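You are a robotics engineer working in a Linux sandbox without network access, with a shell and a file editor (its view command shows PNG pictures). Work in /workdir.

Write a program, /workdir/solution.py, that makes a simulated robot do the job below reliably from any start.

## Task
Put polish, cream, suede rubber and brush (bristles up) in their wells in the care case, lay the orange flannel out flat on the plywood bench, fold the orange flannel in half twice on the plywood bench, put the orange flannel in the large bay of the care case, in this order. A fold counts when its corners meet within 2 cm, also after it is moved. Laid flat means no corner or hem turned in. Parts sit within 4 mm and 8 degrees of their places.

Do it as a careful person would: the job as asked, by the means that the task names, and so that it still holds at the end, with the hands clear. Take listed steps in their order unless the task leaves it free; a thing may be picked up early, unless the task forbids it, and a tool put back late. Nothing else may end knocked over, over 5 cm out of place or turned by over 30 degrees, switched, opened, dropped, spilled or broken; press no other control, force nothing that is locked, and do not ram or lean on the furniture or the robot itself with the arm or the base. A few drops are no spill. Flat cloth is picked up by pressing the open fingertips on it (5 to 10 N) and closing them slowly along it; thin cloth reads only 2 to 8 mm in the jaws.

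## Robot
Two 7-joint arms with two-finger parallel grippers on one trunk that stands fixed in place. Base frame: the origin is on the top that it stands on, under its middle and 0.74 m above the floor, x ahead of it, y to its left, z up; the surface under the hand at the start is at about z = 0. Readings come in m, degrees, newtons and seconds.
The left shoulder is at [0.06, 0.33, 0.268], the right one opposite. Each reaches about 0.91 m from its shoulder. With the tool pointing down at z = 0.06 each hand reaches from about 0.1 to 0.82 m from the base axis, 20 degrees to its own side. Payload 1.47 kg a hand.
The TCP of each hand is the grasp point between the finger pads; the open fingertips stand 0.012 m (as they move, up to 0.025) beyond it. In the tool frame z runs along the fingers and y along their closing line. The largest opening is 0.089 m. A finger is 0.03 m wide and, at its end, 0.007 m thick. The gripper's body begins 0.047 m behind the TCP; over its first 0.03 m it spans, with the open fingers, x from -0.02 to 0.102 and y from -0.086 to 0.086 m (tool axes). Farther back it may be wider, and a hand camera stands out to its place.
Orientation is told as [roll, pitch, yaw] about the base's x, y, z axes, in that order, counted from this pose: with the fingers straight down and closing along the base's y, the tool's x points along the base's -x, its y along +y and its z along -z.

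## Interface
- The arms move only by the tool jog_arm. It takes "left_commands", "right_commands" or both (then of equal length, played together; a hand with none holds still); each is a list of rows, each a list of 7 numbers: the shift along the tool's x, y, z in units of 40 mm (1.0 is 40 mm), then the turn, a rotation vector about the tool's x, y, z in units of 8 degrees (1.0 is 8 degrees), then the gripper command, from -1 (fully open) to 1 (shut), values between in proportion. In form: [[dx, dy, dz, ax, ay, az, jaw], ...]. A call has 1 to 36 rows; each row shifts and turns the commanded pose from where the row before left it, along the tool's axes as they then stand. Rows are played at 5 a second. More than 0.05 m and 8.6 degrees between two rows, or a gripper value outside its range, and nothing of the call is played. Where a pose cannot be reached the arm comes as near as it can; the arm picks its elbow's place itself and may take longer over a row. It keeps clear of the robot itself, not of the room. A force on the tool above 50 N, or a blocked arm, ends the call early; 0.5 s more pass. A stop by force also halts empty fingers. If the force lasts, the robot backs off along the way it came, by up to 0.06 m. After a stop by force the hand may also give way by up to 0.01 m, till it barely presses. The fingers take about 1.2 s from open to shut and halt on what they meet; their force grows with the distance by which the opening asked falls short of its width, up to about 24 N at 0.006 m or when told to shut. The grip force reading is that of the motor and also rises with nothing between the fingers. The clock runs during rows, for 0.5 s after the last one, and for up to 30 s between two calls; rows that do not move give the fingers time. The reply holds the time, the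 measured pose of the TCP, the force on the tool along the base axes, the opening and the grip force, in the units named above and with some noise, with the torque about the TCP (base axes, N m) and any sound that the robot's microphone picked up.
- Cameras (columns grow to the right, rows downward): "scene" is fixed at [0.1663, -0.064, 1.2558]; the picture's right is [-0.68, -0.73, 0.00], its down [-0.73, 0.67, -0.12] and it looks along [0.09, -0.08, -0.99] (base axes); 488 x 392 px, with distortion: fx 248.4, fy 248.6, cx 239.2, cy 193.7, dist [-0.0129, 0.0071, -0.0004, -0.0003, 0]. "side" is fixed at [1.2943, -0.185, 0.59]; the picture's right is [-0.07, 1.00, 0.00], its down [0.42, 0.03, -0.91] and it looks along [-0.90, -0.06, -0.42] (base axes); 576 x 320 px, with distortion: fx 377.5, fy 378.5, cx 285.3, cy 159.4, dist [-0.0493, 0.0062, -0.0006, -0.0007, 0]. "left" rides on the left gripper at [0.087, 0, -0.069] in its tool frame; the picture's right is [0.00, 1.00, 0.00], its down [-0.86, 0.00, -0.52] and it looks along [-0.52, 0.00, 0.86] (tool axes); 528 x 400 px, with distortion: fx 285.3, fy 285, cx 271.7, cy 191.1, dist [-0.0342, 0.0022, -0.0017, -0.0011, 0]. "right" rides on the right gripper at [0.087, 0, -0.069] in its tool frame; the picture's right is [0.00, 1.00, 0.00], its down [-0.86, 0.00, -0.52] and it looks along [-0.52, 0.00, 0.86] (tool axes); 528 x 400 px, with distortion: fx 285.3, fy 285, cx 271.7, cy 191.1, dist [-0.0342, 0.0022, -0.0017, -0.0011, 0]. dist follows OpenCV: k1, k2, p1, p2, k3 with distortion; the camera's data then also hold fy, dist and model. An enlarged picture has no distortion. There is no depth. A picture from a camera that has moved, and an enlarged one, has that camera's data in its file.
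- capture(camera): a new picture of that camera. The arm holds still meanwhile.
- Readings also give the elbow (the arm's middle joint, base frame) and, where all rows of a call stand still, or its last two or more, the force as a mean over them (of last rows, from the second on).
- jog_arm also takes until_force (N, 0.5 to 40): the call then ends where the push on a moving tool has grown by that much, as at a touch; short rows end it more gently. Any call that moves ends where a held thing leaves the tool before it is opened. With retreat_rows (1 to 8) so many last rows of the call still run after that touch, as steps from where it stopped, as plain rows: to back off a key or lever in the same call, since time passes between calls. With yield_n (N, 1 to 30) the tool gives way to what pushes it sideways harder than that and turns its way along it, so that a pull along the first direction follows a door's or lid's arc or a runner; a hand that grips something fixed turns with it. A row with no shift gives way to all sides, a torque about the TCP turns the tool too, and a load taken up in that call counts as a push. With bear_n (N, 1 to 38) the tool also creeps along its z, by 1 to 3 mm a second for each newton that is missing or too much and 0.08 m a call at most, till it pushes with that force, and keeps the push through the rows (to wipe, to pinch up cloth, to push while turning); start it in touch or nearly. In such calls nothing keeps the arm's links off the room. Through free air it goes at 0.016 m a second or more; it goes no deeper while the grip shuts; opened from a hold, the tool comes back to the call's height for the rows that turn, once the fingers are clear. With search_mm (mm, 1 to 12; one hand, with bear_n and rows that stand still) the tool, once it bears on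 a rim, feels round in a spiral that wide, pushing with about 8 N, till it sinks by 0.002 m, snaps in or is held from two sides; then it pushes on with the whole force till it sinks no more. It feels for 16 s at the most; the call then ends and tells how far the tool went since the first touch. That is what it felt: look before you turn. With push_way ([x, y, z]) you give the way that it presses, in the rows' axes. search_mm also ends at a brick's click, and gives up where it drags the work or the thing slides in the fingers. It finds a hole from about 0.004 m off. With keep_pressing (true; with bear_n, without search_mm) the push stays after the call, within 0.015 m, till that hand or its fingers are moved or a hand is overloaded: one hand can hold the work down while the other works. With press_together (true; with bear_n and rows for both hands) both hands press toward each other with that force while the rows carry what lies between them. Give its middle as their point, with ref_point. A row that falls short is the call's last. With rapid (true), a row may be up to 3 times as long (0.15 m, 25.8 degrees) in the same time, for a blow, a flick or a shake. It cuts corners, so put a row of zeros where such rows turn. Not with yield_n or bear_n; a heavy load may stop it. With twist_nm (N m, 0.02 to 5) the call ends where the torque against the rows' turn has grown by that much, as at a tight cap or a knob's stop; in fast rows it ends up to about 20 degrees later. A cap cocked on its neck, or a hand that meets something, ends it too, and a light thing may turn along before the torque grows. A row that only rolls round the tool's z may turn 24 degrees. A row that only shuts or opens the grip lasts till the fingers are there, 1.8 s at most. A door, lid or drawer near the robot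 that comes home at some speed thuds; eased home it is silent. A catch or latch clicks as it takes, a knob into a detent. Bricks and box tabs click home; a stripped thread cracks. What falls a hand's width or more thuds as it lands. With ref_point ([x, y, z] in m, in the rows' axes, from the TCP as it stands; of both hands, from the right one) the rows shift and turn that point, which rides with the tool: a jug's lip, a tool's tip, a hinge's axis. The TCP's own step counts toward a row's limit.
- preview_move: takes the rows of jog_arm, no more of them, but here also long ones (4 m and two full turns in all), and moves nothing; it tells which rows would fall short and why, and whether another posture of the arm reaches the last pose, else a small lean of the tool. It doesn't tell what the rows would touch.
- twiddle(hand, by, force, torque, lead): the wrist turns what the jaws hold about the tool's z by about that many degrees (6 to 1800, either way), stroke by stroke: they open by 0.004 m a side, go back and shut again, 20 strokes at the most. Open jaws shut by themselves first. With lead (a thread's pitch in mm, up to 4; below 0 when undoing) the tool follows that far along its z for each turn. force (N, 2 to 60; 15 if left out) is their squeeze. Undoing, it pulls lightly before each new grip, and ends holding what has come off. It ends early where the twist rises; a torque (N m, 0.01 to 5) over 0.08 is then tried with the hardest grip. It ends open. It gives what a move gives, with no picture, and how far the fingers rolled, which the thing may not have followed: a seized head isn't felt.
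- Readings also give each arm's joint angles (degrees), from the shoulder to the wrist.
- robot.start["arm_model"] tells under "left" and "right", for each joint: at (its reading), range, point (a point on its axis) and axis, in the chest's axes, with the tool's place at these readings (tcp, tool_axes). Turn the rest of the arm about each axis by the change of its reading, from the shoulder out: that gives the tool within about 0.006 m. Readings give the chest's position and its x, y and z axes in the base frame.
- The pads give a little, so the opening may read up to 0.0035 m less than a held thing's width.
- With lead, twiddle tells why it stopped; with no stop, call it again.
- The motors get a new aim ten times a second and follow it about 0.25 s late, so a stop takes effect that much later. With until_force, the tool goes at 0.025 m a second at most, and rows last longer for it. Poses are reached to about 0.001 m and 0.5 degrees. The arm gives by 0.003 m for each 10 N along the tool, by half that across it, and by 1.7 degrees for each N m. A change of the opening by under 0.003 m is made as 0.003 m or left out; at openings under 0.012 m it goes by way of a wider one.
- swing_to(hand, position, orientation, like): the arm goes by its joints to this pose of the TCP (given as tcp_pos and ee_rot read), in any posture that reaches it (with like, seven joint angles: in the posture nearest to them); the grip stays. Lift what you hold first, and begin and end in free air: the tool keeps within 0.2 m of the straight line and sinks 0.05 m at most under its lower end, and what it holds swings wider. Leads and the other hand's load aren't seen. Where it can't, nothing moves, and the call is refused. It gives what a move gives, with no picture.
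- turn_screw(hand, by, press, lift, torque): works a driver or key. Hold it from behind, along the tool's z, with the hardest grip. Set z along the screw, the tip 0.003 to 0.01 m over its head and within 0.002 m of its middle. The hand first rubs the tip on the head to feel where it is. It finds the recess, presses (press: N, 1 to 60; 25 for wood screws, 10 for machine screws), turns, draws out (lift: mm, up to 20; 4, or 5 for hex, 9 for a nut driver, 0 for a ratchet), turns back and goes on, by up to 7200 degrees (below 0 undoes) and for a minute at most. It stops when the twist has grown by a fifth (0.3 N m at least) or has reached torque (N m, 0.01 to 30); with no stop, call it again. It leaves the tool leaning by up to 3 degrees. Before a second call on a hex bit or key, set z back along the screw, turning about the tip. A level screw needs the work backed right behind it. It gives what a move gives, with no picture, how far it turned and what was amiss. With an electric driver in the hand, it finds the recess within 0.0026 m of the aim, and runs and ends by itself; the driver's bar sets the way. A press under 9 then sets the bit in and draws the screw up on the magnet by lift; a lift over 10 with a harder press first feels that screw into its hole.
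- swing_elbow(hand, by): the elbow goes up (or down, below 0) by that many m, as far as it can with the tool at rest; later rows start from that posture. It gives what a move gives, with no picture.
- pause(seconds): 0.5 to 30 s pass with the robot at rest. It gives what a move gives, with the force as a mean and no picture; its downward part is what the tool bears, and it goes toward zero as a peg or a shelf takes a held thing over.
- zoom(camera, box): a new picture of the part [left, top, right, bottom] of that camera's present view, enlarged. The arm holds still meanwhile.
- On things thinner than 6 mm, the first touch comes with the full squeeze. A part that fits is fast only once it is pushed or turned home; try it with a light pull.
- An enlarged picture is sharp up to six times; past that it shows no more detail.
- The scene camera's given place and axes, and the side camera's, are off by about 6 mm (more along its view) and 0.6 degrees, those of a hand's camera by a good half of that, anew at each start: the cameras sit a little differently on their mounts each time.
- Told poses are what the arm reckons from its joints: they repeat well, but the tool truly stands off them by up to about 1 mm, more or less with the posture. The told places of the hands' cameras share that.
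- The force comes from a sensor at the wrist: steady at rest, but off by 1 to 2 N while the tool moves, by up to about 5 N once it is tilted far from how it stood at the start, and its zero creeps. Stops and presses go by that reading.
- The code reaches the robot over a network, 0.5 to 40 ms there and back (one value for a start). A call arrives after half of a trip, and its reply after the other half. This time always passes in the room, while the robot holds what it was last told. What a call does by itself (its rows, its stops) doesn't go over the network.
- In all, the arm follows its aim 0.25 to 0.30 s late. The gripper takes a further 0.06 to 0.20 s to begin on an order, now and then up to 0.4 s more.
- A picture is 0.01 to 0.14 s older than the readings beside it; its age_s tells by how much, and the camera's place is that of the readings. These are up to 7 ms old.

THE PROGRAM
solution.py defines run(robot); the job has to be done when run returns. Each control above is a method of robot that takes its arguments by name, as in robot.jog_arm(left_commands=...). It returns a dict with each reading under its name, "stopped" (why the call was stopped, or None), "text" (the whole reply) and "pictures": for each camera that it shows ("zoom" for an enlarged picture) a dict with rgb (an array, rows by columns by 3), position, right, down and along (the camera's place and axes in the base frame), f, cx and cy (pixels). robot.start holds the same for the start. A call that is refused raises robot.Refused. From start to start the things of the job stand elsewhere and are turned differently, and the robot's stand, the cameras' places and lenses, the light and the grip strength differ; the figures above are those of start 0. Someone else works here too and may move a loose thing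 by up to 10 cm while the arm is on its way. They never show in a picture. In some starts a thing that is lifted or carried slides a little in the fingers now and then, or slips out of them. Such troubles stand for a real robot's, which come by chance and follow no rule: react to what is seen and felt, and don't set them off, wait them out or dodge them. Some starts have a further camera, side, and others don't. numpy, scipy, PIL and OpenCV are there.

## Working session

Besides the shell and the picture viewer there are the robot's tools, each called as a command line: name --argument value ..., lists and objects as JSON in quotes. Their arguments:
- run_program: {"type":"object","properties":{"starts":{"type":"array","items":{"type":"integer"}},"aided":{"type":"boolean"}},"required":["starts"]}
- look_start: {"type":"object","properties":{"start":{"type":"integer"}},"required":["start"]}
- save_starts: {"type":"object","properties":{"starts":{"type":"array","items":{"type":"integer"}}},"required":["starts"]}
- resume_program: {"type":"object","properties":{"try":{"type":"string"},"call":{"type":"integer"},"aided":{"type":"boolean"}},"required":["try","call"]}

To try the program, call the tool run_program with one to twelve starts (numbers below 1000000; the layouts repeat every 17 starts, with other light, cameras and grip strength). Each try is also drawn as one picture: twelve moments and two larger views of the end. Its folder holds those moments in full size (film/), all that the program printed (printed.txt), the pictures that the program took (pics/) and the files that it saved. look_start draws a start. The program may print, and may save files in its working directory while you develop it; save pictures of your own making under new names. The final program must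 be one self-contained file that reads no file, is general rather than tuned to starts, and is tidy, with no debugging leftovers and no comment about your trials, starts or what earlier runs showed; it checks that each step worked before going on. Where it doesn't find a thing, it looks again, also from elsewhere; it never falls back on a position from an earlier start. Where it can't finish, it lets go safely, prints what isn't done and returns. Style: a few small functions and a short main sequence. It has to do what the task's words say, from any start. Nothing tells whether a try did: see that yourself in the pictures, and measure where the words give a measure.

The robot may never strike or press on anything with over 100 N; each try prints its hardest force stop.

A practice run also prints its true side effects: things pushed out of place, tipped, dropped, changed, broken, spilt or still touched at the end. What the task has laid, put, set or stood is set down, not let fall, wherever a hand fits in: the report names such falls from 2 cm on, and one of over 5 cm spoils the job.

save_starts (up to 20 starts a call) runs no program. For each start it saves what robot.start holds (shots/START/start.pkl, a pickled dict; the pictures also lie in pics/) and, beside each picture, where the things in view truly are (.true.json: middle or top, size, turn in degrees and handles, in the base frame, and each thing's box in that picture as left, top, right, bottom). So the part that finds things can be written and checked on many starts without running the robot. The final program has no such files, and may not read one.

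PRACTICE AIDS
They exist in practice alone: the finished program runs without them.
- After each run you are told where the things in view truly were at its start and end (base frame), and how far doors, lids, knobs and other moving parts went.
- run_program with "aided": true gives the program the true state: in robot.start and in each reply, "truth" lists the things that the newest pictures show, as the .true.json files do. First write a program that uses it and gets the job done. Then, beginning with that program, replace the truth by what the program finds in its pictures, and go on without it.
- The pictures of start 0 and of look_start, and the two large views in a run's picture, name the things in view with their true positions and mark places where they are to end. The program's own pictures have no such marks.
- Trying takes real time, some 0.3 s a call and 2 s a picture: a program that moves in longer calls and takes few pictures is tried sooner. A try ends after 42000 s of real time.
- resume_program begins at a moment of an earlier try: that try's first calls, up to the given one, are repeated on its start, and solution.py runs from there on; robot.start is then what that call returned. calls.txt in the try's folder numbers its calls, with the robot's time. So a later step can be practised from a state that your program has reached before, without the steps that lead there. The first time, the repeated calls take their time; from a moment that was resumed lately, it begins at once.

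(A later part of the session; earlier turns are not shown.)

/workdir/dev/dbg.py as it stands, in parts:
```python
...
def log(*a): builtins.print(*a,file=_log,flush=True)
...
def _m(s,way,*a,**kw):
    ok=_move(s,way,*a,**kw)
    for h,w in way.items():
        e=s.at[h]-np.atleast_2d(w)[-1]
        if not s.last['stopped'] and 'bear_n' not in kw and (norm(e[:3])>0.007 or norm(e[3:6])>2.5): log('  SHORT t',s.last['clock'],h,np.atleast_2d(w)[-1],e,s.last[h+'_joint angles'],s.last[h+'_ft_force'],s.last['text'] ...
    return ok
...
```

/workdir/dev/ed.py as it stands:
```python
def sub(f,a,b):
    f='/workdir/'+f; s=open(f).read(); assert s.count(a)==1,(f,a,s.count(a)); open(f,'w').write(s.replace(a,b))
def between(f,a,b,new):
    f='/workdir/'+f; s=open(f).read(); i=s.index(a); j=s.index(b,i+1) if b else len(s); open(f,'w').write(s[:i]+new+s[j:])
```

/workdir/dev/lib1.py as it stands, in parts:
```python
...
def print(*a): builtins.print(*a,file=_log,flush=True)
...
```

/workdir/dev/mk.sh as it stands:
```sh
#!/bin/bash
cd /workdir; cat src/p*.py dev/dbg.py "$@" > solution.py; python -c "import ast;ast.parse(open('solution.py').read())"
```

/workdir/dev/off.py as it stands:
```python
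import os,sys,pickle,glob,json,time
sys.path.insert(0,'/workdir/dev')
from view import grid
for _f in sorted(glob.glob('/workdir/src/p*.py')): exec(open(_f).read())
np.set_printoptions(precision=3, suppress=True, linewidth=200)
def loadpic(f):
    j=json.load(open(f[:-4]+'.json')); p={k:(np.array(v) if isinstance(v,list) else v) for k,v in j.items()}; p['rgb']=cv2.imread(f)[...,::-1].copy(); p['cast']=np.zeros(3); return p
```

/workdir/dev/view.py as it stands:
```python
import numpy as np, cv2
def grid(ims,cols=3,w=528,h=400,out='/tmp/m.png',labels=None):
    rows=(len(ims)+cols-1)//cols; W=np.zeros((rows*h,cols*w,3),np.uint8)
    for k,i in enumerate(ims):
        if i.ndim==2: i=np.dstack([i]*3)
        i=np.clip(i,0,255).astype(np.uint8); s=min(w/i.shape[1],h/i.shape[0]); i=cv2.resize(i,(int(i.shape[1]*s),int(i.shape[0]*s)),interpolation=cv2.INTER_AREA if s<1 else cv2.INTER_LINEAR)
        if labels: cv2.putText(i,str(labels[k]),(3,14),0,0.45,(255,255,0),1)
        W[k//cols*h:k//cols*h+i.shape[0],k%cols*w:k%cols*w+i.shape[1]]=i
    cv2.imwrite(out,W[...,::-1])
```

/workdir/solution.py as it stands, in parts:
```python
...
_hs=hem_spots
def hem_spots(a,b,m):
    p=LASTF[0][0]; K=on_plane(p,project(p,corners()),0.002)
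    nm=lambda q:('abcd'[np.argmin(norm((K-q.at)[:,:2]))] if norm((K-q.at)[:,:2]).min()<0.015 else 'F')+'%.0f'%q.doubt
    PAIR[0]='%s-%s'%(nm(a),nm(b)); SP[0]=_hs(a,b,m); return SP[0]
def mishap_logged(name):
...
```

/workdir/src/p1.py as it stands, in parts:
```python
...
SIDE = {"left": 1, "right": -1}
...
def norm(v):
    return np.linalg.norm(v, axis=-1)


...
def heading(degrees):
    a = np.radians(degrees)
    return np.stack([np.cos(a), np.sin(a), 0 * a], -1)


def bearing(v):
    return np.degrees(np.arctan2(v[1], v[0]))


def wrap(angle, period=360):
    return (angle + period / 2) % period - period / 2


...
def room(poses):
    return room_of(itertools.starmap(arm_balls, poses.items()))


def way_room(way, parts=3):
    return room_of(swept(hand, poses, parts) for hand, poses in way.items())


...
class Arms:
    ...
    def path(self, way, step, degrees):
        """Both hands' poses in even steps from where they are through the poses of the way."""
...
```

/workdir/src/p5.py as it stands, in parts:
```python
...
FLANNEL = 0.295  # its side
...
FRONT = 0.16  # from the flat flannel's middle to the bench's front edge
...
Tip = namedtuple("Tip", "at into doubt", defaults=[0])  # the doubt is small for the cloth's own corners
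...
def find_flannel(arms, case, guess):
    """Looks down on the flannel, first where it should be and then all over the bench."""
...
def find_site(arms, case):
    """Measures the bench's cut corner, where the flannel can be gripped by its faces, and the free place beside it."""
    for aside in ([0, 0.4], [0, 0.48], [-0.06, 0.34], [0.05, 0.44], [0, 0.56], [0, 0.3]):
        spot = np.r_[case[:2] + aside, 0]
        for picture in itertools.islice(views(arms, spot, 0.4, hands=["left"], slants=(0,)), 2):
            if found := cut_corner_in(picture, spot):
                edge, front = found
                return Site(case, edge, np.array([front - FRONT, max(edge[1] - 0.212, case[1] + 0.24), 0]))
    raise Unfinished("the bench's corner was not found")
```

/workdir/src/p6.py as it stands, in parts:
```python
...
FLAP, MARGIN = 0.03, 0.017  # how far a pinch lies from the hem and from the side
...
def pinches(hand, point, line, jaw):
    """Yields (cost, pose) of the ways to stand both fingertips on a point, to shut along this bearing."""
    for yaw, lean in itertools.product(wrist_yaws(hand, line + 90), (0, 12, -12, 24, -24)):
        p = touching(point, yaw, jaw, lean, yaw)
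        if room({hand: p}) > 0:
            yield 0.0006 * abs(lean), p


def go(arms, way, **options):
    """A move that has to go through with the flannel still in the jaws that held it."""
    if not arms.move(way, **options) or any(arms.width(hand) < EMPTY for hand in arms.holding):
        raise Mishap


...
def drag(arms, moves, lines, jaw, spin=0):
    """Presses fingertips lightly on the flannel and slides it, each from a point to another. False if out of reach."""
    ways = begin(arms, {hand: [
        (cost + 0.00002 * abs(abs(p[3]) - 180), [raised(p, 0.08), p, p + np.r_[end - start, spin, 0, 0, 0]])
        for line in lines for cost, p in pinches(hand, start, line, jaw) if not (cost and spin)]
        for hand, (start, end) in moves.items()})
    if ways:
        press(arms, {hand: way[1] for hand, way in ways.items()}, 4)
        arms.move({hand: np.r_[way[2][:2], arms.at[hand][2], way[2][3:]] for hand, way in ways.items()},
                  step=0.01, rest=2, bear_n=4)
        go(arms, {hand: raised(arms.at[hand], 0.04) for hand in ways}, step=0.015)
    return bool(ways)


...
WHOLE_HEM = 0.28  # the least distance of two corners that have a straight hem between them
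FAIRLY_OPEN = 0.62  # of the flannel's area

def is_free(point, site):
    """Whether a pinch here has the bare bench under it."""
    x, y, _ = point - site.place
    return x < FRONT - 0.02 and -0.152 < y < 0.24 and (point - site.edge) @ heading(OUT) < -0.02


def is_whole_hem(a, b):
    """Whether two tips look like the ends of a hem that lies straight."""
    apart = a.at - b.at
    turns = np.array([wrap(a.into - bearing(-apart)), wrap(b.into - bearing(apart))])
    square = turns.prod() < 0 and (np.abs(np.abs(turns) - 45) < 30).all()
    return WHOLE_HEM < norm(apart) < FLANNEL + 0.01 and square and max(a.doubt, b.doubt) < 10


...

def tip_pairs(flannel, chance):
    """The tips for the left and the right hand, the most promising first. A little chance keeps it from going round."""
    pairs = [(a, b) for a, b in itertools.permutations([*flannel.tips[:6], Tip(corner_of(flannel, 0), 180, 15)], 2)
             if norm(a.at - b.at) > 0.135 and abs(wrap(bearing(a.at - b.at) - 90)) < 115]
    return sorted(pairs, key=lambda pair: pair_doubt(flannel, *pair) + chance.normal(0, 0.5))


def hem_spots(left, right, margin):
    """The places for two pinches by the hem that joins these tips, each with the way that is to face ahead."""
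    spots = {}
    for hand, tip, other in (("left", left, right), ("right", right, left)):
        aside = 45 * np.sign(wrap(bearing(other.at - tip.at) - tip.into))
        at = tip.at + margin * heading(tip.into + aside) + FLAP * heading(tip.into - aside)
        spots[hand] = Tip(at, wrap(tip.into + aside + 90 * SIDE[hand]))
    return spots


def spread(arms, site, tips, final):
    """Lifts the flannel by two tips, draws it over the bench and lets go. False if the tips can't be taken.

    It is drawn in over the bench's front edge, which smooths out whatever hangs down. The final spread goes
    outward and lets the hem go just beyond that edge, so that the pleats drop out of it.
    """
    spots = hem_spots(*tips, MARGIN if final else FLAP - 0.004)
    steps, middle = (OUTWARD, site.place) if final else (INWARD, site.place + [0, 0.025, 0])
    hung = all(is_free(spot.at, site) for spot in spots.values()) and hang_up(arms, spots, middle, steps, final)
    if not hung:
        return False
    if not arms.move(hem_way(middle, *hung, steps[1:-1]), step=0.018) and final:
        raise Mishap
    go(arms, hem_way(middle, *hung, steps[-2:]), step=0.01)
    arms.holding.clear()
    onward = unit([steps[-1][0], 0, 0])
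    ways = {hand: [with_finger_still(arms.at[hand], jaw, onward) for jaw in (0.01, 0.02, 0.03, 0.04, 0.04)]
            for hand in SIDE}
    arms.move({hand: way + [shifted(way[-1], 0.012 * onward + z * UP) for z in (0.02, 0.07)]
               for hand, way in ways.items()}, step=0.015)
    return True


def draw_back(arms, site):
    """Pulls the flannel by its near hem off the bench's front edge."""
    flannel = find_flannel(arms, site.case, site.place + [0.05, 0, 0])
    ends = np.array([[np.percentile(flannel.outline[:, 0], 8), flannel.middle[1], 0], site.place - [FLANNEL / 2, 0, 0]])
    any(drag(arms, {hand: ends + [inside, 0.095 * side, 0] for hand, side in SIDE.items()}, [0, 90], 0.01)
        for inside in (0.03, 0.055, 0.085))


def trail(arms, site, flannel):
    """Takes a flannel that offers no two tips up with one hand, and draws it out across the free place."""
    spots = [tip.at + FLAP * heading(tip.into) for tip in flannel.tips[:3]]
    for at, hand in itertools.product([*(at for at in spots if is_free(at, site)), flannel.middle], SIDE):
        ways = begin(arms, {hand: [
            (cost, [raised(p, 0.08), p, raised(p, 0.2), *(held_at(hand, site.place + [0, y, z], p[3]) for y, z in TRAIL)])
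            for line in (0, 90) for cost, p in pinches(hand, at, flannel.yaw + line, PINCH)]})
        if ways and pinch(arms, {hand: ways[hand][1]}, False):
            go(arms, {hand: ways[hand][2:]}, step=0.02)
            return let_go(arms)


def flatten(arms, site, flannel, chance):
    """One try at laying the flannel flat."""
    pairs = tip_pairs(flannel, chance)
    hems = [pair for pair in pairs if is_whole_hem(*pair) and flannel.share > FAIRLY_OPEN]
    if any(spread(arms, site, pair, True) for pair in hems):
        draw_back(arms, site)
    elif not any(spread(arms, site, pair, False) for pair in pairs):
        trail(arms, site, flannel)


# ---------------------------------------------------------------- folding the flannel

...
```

View /workdir/runs/061_start12/film.png

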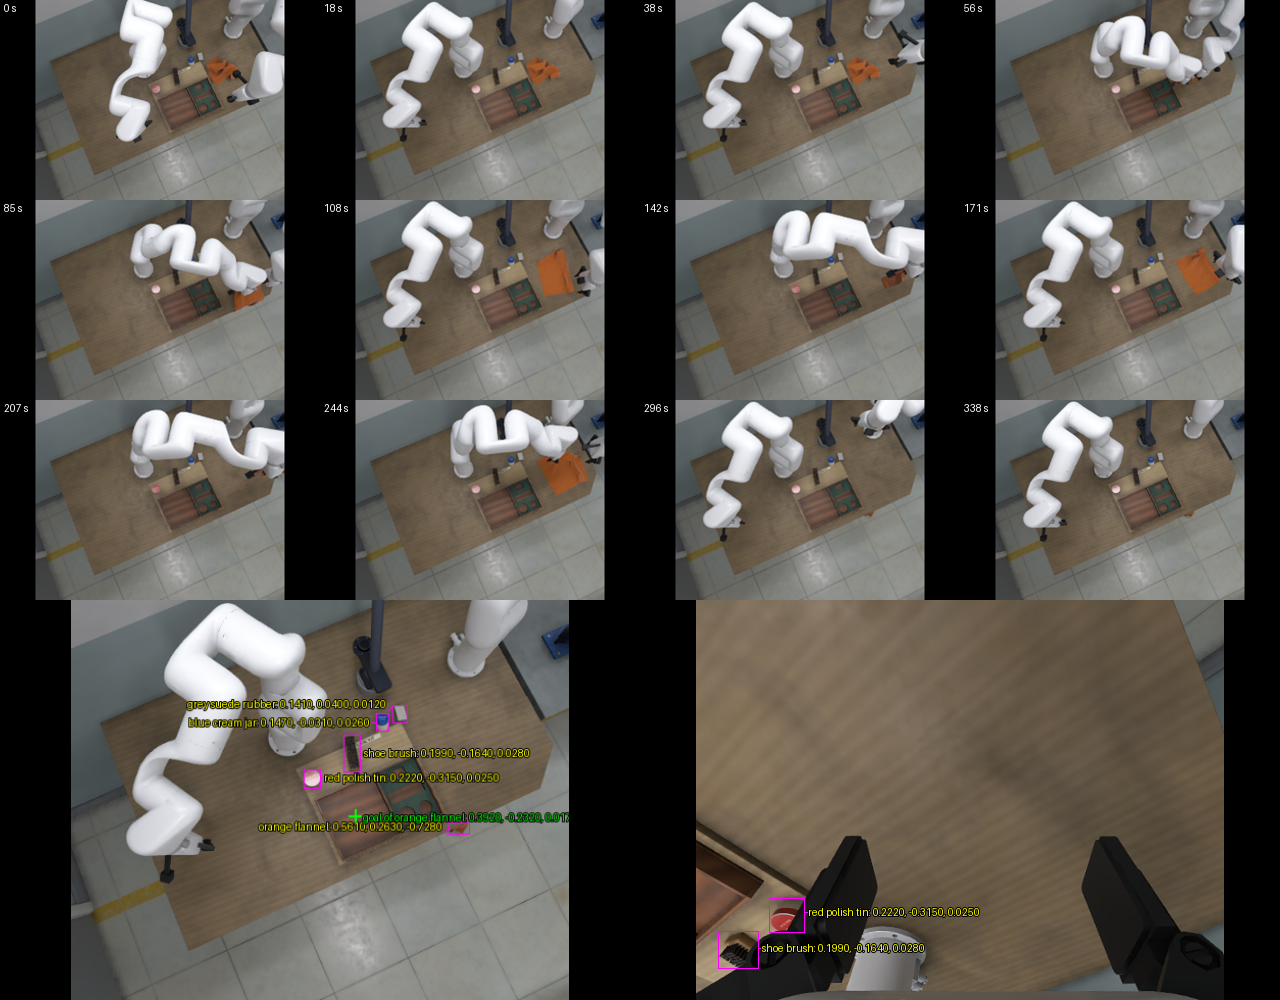

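```bash
cd /workdir; cat > /tmp/t.py <<'EOF'
exec(open('/workdir/dev/off.py').read())
for d in sorted(glob.glob('/workdir/runs/061_start*')):
    F=sorted(glob.glob(d+'/top_*.pkl'))
    if 'EDGE' not in open(d+'/log.txt').read() or d.endswith('12'): continue
    out=[]
    for f in F[-2:]:
        p,t,m=pickle.load(open(f,'rb')); C=np.array(t['own_corners']); C=C[np.argsort(C[:,0])]; C=np.r_[C[:2][np.argsort(-C[:2,1])],C[2:][np.argsort(-C[2:,1])]]; out.append(C)
    print(d[-7:],(out[0]*1000).round().astype(int).tolist(),((out[1]-out[0])[:2,:2]*1000).round().astype(int).tolist())
EOF
python /tmp/t.py; grep -h "^#" runs/061_start*/log.txt | sed 's/.* s\([0-9]*\) .*open \([0-9.]*\).*/\1:\2/' | sort -n | tr '\n' ' '
```

```text
_start1 [[332, 285, 3], [318, 5, 1], [557, 282, -69], [556, -5, -57]] [[-73, 11], [-79, 6]]
start10 [[322, 345, 1], [318, 60, 1], [555, 342, -57], [563, 51, -57]] [[-56, 7], [-79, 1]]
start11 [[317, 351, 2], [318, 57, 1], [557, 347, -57], [560, 55, -57]] [[-53, 1], [-74, -1]]
start13 [[324, 347, 1], [318, 53, 5], [562, 332, -59], [554, 47, -57]] [[-62, -4], [-78, -5]]
start15 [[320, 349, 1], [315, 55, 1], [561, 346, -59], [558, 54, -58]] [[-48, 0], [-82, 2]]
_start4 [[315, 339, 1], [315, 45, 1], [556, 340, -57], [556, 47, -57]] [[-54, 0], [-75, 0]]
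_start5 [[318, 340, 1], [316, 47, 1], [559, 346, -56], [563, 54, -56]] [[-53, 6], [-74, 4]]
_start6 [[325, 349, 1], [318, 54, 1], [565, 346, -61], [556, 56, -57]] [[-58, 2], [-82, 2]]
_start7 [[368, 301, 1], [370, 7, 4], [606, 299, -57], [613, 7, -57]] [[-74, -4], [-71, -3]]
_start8 [[316, 333, 3], [319, 45, 1], [548, 336, -56], [558, 44, -56]] [[-53, 6], [-78, 1]]
22:0.22 24:0.24 26:0.26 26:0.28 27:0.27 28:0.29 28:0.29 30:0.30 30:0.30 31:0.31 31:0.32 31:0.32 32:0.33 40:0.41 48:0.49 57:0.58 58:0.58 59:0.59 60:0.60 61:0.61 63:0.63 66:0.64 66:0.65 66:0.66 68:0.67 68:0.68 68:0.68 70:0.69 72:0.72 72:0.76 73:0.73 73:0.73 75:0.75 77:0.77 77:0.80 78:0.79 79:0.79 79:0.79 79:0.79 79:0.81 79:0.81 79:0.82 79:0.85 80:0.80 80:0.82 80:0.83 80:0.84 80:0.85 81:0.80 81:0.83 81:0.84 83:0.83 84:0.83 87:0.86 88:0.87 89:0.89 91:0.90 91:0.90 95:0.95 99:0.99 100:0.99 100:1.00 100:1.00 101:1.00 101:1.00 101:1.00 101:1.00 102:1.00 102:1.00 
```

```bash
cd /workdir; cat > /tmp/t.py <<'EOF'
exec(open('/workdir/dev/off.py').read())
class Fake:
    holding=set()
    def travel(s,g): return True
    def can_go(s,w): print({h:[q[:6].round(3).tolist() for q in v] for h,v in w.items()},way_room(w)); raise Mishap
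for y in (0.197,0.147,0.21):
  for end in (0.2395,0.225):
    for inside in (0.03,0.055):
        ends=np.array([[0.317,y,0],[end,y,0]])
        try: print(drag(Fake(),{hand: ends + [inside, 0.095 * side, 0] for hand, side in SIDE.items()}, [0, 90], 0.01))
        except Mishap: pass
for x in (0.23,0.25,0.27,0.29,0.31):
    print(x,[(y,[(round(p[3]),p[4:6].round().tolist(),round(1000*room({'left':p}))) for line in (0,90) for c,p in pinches('left',np.array([x,y,0]),line,0.01) if 100<p[3]<300]) for y in (0.25,0.3)])
EOF
python /tmp/t.py
```

```text
{'left': [[0.347, 0.292, 0.028, 180.0, 0.0, 24.0], [0.27, 0.292, 0.028, 180.0, 0.0, 24.0]], 'right': [[0.347, 0.102, 0.025, -180.0, -0.0, 0.0], [0.269, 0.102, 0.025, -180.0, 0.0, 0.0]]} 0.03235810256768224
{'left': [[0.366, 0.292, 0.027, 180.0, 0.0, 12.0], [0.289, 0.292, 0.027, 180.0, 0.0, 12.0]], 'right': [[0.372, 0.102, 0.025, -180.0, -0.0, 0.0], [0.294, 0.102, 0.025, -180.0, 0.0, 0.0]]} 0.01901070110491463
{'left': [[0.347, 0.292, 0.028, 180.0, 0.0, 24.0], [0.255, 0.292, 0.028, 180.0, 0.0, 24.0]], 'right': [[0.347, 0.102, 0.025, -180.0, -0.0, 0.0], [0.255, 0.102, 0.025, -180.0, 0.0, 0.0]]} 0.02677069976508244
{'left': [[0.366, 0.292, 0.027, 180.0, 0.0, 12.0], [0.274, 0.292, 0.027, 180.0, 0.0, 12.0]], 'right': [[0.372, 0.102, 0.025, -180.0, -0.0, 0.0], [0.28, 0.102, 0.025, -180.0, 0.0, 0.0]]} 0.013493594682205526
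{'left': [[0.341, 0.242, 0.027, 180.0, 0.0, 12.0], [0.264, 0.242, 0.027, 180.0, 0.0, 12.0]], 'right': [[0.347, 0.052, 0.025, -180.0, -0.0, 0.0], [0.269, 0.052, 0.025, -180.0, 0.0, 0.0]]} 0.01413178634545983
{'left': [[0.366, 0.242, 0.027, 180.0, 0.0, 12.0], [0.289, 0.242, 0.027, 180.0, 0.0, 12.0]], 'right': [[0.372, 0.052, 0.025, -180.0, -0.0, 0.0], [0.294, 0.052, 0.025, -180.0, 0.0, 0.0]]} 0.02326378262915796
{'left': [[0.347, 0.242, 0.028, 180.0, 0.0, 24.0], [0.255, 0.242, 0.028, 180.0, 0.0, 24.0]], 'right': [[0.347, 0.052, 0.025, -180.0, -0.0, 0.0], [0.255, 0.052, 0.025, -180.0, 0.0, 0.0]]} 0.03086399138215103
{'left': [[0.366, 0.242, 0.027, 180.0, 0.0, 12.0], [0.274, 0.242, 0.027, 180.0, 0.0, 12.0]], 'right': [[0.372, 0.052, 0.025, -180.0, -0.0, 0.0], [0.28, 0.052, 0.025, -180.0, 0.0, 0.0]]} 0.01795140744003936
{'left': [[0.347, 0.305, 0.028, 180.0, 0.0, 24.0], [0.27, 0.305, 0.028, 180.0, 0.0, 24.0]], 'right': [[0.347, 0.115, 0.025, -180.0, -0.0, 0.0], [0.269, 0.115, 0.025, -180.0, 0.0, 0.0]]} 0.03183928908671339
{'left': [[0.366, 0.305, 0.027, 180.0, 0.0, 12.0], [0.289, 0.305, 0.027, 180.0, 0.0, 12.0]], 'right': [[0.372, 0.115, 0.025, -180.0, -0.0, 0.0], [0.294, 0.115, 0.025, -180.0, 0.0, 0.0]]} 0.018446732825390142
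{'left': [[0.347, 0.305, 0.028, 180.0, 0.0, 24.0], [0.255, 0.305, 0.028, 180.0, 0.0, 24.0]], 'right': [[0.347, 0.115, 0.025, -180.0, -0.0, 0.0], [0.255, 0.115, 0.025, -180.0, 0.0, 0.0]]} 0.026229465583826654
{'left': [[0.366, 0.305, 0.027, 180.0, 0.0, 12.0], [0.274, 0.305, 0.027, 180.0, 0.0, 12.0]], 'right': [[0.372, 0.115, 0.025, -180.0, -0.0, 0.0], [0.28, 0.115, 0.025, -180.0, 0.0, 0.0]]} 0.012900958363041242
0.23 [(0.25, [(270, [24.0, -0.0], 8), (180, [0.0, 24.0], 21)]), (0.3, [(180, [0.0, 24.0], 17)])]
0.25 [(0.25, [(270, [24.0, -0.0], 14), (180, [0.0, 12.0], 6), (180, [0.0, 24.0], 28)]), (0.3, [(270, [24.0, -0.0], 2), (180, [0.0, 12.0], 2), (180, [0.0, 24.0], 24)])]
0.27 [(0.25, [(270, [12.0, -0.0], 5), (270, [24.0, -0.0], 20), (180, [0.0, 12.0], 13), (180, [0.0, 24.0], 36)]), (0.3, [(270, [-24.0, 0.0], 0), (270, [24.0, -0.0], 9), (180, [0.0, 12.0], 9), (180, [0.0, 24.0], 32)])]
0.29 [(0.25, [(270, [-0.0, 0.0], 3), (270, [-12.0, 0.0], 2), (270, [12.0, -0.0], 12), (270, [-24.0, 0.0], 6), (270, [24.0, -0.0], 26), (180, [0.0, 0.0], 3), (180, [0.0, 12.0], 21), (180, [0.0, 24.0], 42)]), (0.3, [(270, [-12.0, 0.0], 0), (270, [12.0, -0.0], 4), (270, [-24.0, 0.0], 8), (270, [24.0, -0.0], 16), (180, [0.0, 12.0], 17), (180, [0.0, 24.0], 40)])]
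0.31 [(0.25, [(270, [-0.0, 0.0], 10), (270, [-12.0, 0.0], 9), (270, [12.0, -0.0], 19), (270, [-24.0, 0.0], 14), (270, [24.0, -0.0], 32), (180, [0.0, 0.0], 10), (180, [0.0, 12.0], 28), (180, [0.0, 24.0], 42)]), (0.3, [(270, [-0.0, 0.0], 6), (270, [-12.0, 0.0], 8), (270, [12.0, -0.0], 12), (270, [-24.0, 0.0], 16), (270, [24.0, -0.0], 23), (180, [0.0, 0.0], 6), (180, [0.0, 12.0], 25), (180, [0.0, 24.0], 42)])]
```

```bash
cd /workdir; cp -r src bak/src_061; cat > /tmp/e.py <<'EOF'
import sys; sys.path.insert(0,'/workdir/dev')
from ed import *
sub('src/p6.py','(cost + 0.00002 * abs(abs(p[3]) - 180), [raised','(3 * cost + 0.00002 * abs(abs(p[3]) - 180), [raised')
sub('src/p5.py','max(edge[1] - 0.212, case[1] + 0.24)','max(edge[1] - 0.2, case[1] + 0.245)')
sub('src/p6.py','-0.152 < y < 0.24','-0.162 < y < 0.23')
sub('src/p6.py','site.place + [0, 0.025, 0]','site.place + [0, 0.015, 0]')
sub('src/p6.py','FAIRLY_OPEN = 0.62','FAIRLY_OPEN = 0.8')
between('src/p6.py','def is_whole_hem(','def tip_pairs(','''def bulge(flannel, a, b):
    """How far the flannel stands out beyond the line through two tips, on its lesser side."""
    sides = (flannel.outline - a.at) @ heading(bearing(a.at - b.at) + 90)
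    return min(sides.max(), -sides.min())


def is_far_hem(flannel, a, b):
    """Whether two tips are surely the ends of a whole hem that lies straight along the flannel's far side."""
    return (WHOLE_HEM < norm(a.at - b.at) < FLANNEL + 0.01 and max(a.doubt, b.doubt) < 7
            and min(a.at[0], b.at[0]) > flannel.middle[0] and bulge(flannel, a, b) < 0.012)


def pair_doubt(flannel, a, b):
    """Small for two clear corners at one side of the flannel, best the far side, which was drawn out last."""
    apart = a.at - b.at
    return (np.log((1 + a.doubt) * (1 + b.doubt)) + 40 * bulge(flannel, a, b) - 10 * (a.at[0] + b.at[0])
            + 3 * (norm(apart) > FLANNEL + 0.01) + abs(wrap(bearing(apart) - 90)) / 120)


''')
between('src/p6.py','def hem_spots(','def spread(','''def hem_spots(tips, margins):
    """The places for two pinches by the hem that joins these tips, each with the way that is to face ahead."""
    spots = {}
    for hand, tip, other, margin in zip(SIDE, tips, tips[::-1], margins):
        aside = 45 * np.sign(wrap(bearing(other.at - tip.at) - tip.into))
        at = tip.at + margin * heading(tip.into + aside) + FLAP * heading(tip.into - aside)
        spots[hand] = Tip(at, wrap(tip.into + aside + 90 * SIDE[hand]))
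    return spots


def rough_spots(tips, chance):
    """The same for any two tips. A short hem may be turned in at one end, so one pinch keeps away from its tip."""
    length = norm(tips[0].at - tips[1].at)
    margins = [0.026, np.clip(length - 0.16, 0.026, 0.055 if length < WHOLE_HEM else 0.026)]
    left, right = (np.log1p(tip.doubt) + chance.normal(0, 0.5) for tip in tips)
    return hem_spots(tips, margins if left < right else margins[::-1])


''')
sub('src/p6.py','def spread(arms, site, tips, final):\n    """Lifts the flannel by two tips, draws it over the bench and lets go. False if the tips','def spread(arms, site, spots, final):\n    """Lifts the flannel by two spots, draws it over the bench and lets go. False if the spots')
sub('src/p6.py','    spots = hem_spots(*tips, MARGIN if final else FLAP - 0.004)\n','')
between('src/p6.py','def draw_back(','def trail(','''def draw_back(arms, site):
    """Pulls the flannel by its near hem off the bench's front edge."""
    flannel = find_flannel(arms, site.case, site.place + [0.05, 0, 0])
    ends = np.array([[np.percentile(flannel.outline[:, 0], 8), flannel.middle[1], 0], site.place - [FRONT, 0, 0]])
    for inside in (0.03, 0.055, 0.085):
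        if drag(arms, {hand: ends + [inside, 0.085 * side, 0] for hand, side in SIDE.items()}, [0, 90], 0.01):
            break


''')
between('src/p6.py','    hems = [pair for pair in pairs','# ---------------------------------------------------------------- folding the flannel','''    hems = [pair for pair in pairs if flannel.share > FAIRLY_OPEN and is_far_hem(flannel, *pair)]
    if any(spread(arms, site, hem_spots(pair, [MARGIN, MARGIN]), True) for pair in hems):
        draw_back(arms, site)
    elif not any(spread(arms, site, rough_spots(pair, chance), False) for pair in pairs):
        trail(arms, site, flannel)


''')
sub('dev/d2.py','def hem_spots(a,b,m):\n','def hem_spots(tips,m):\n    a,b=tips\n')
sub('dev/d2.py',"SP[0]=_hs(a,b,m)","PAIR[0]+='<' if m[0]>0.035 else '>' if m[1]>0.035 else ''; SP[0]=_hs(tips,m)")
sub('dev/dbg.py',"norm(e[:3])>0.007","norm(e[:3])>0.011")
EOF
python /tmp/e.py; echo 'TMAX=1150' > dev/t.py; dev/mk.sh dev/d2.py dev/t.py
```

```text
(no output)
```

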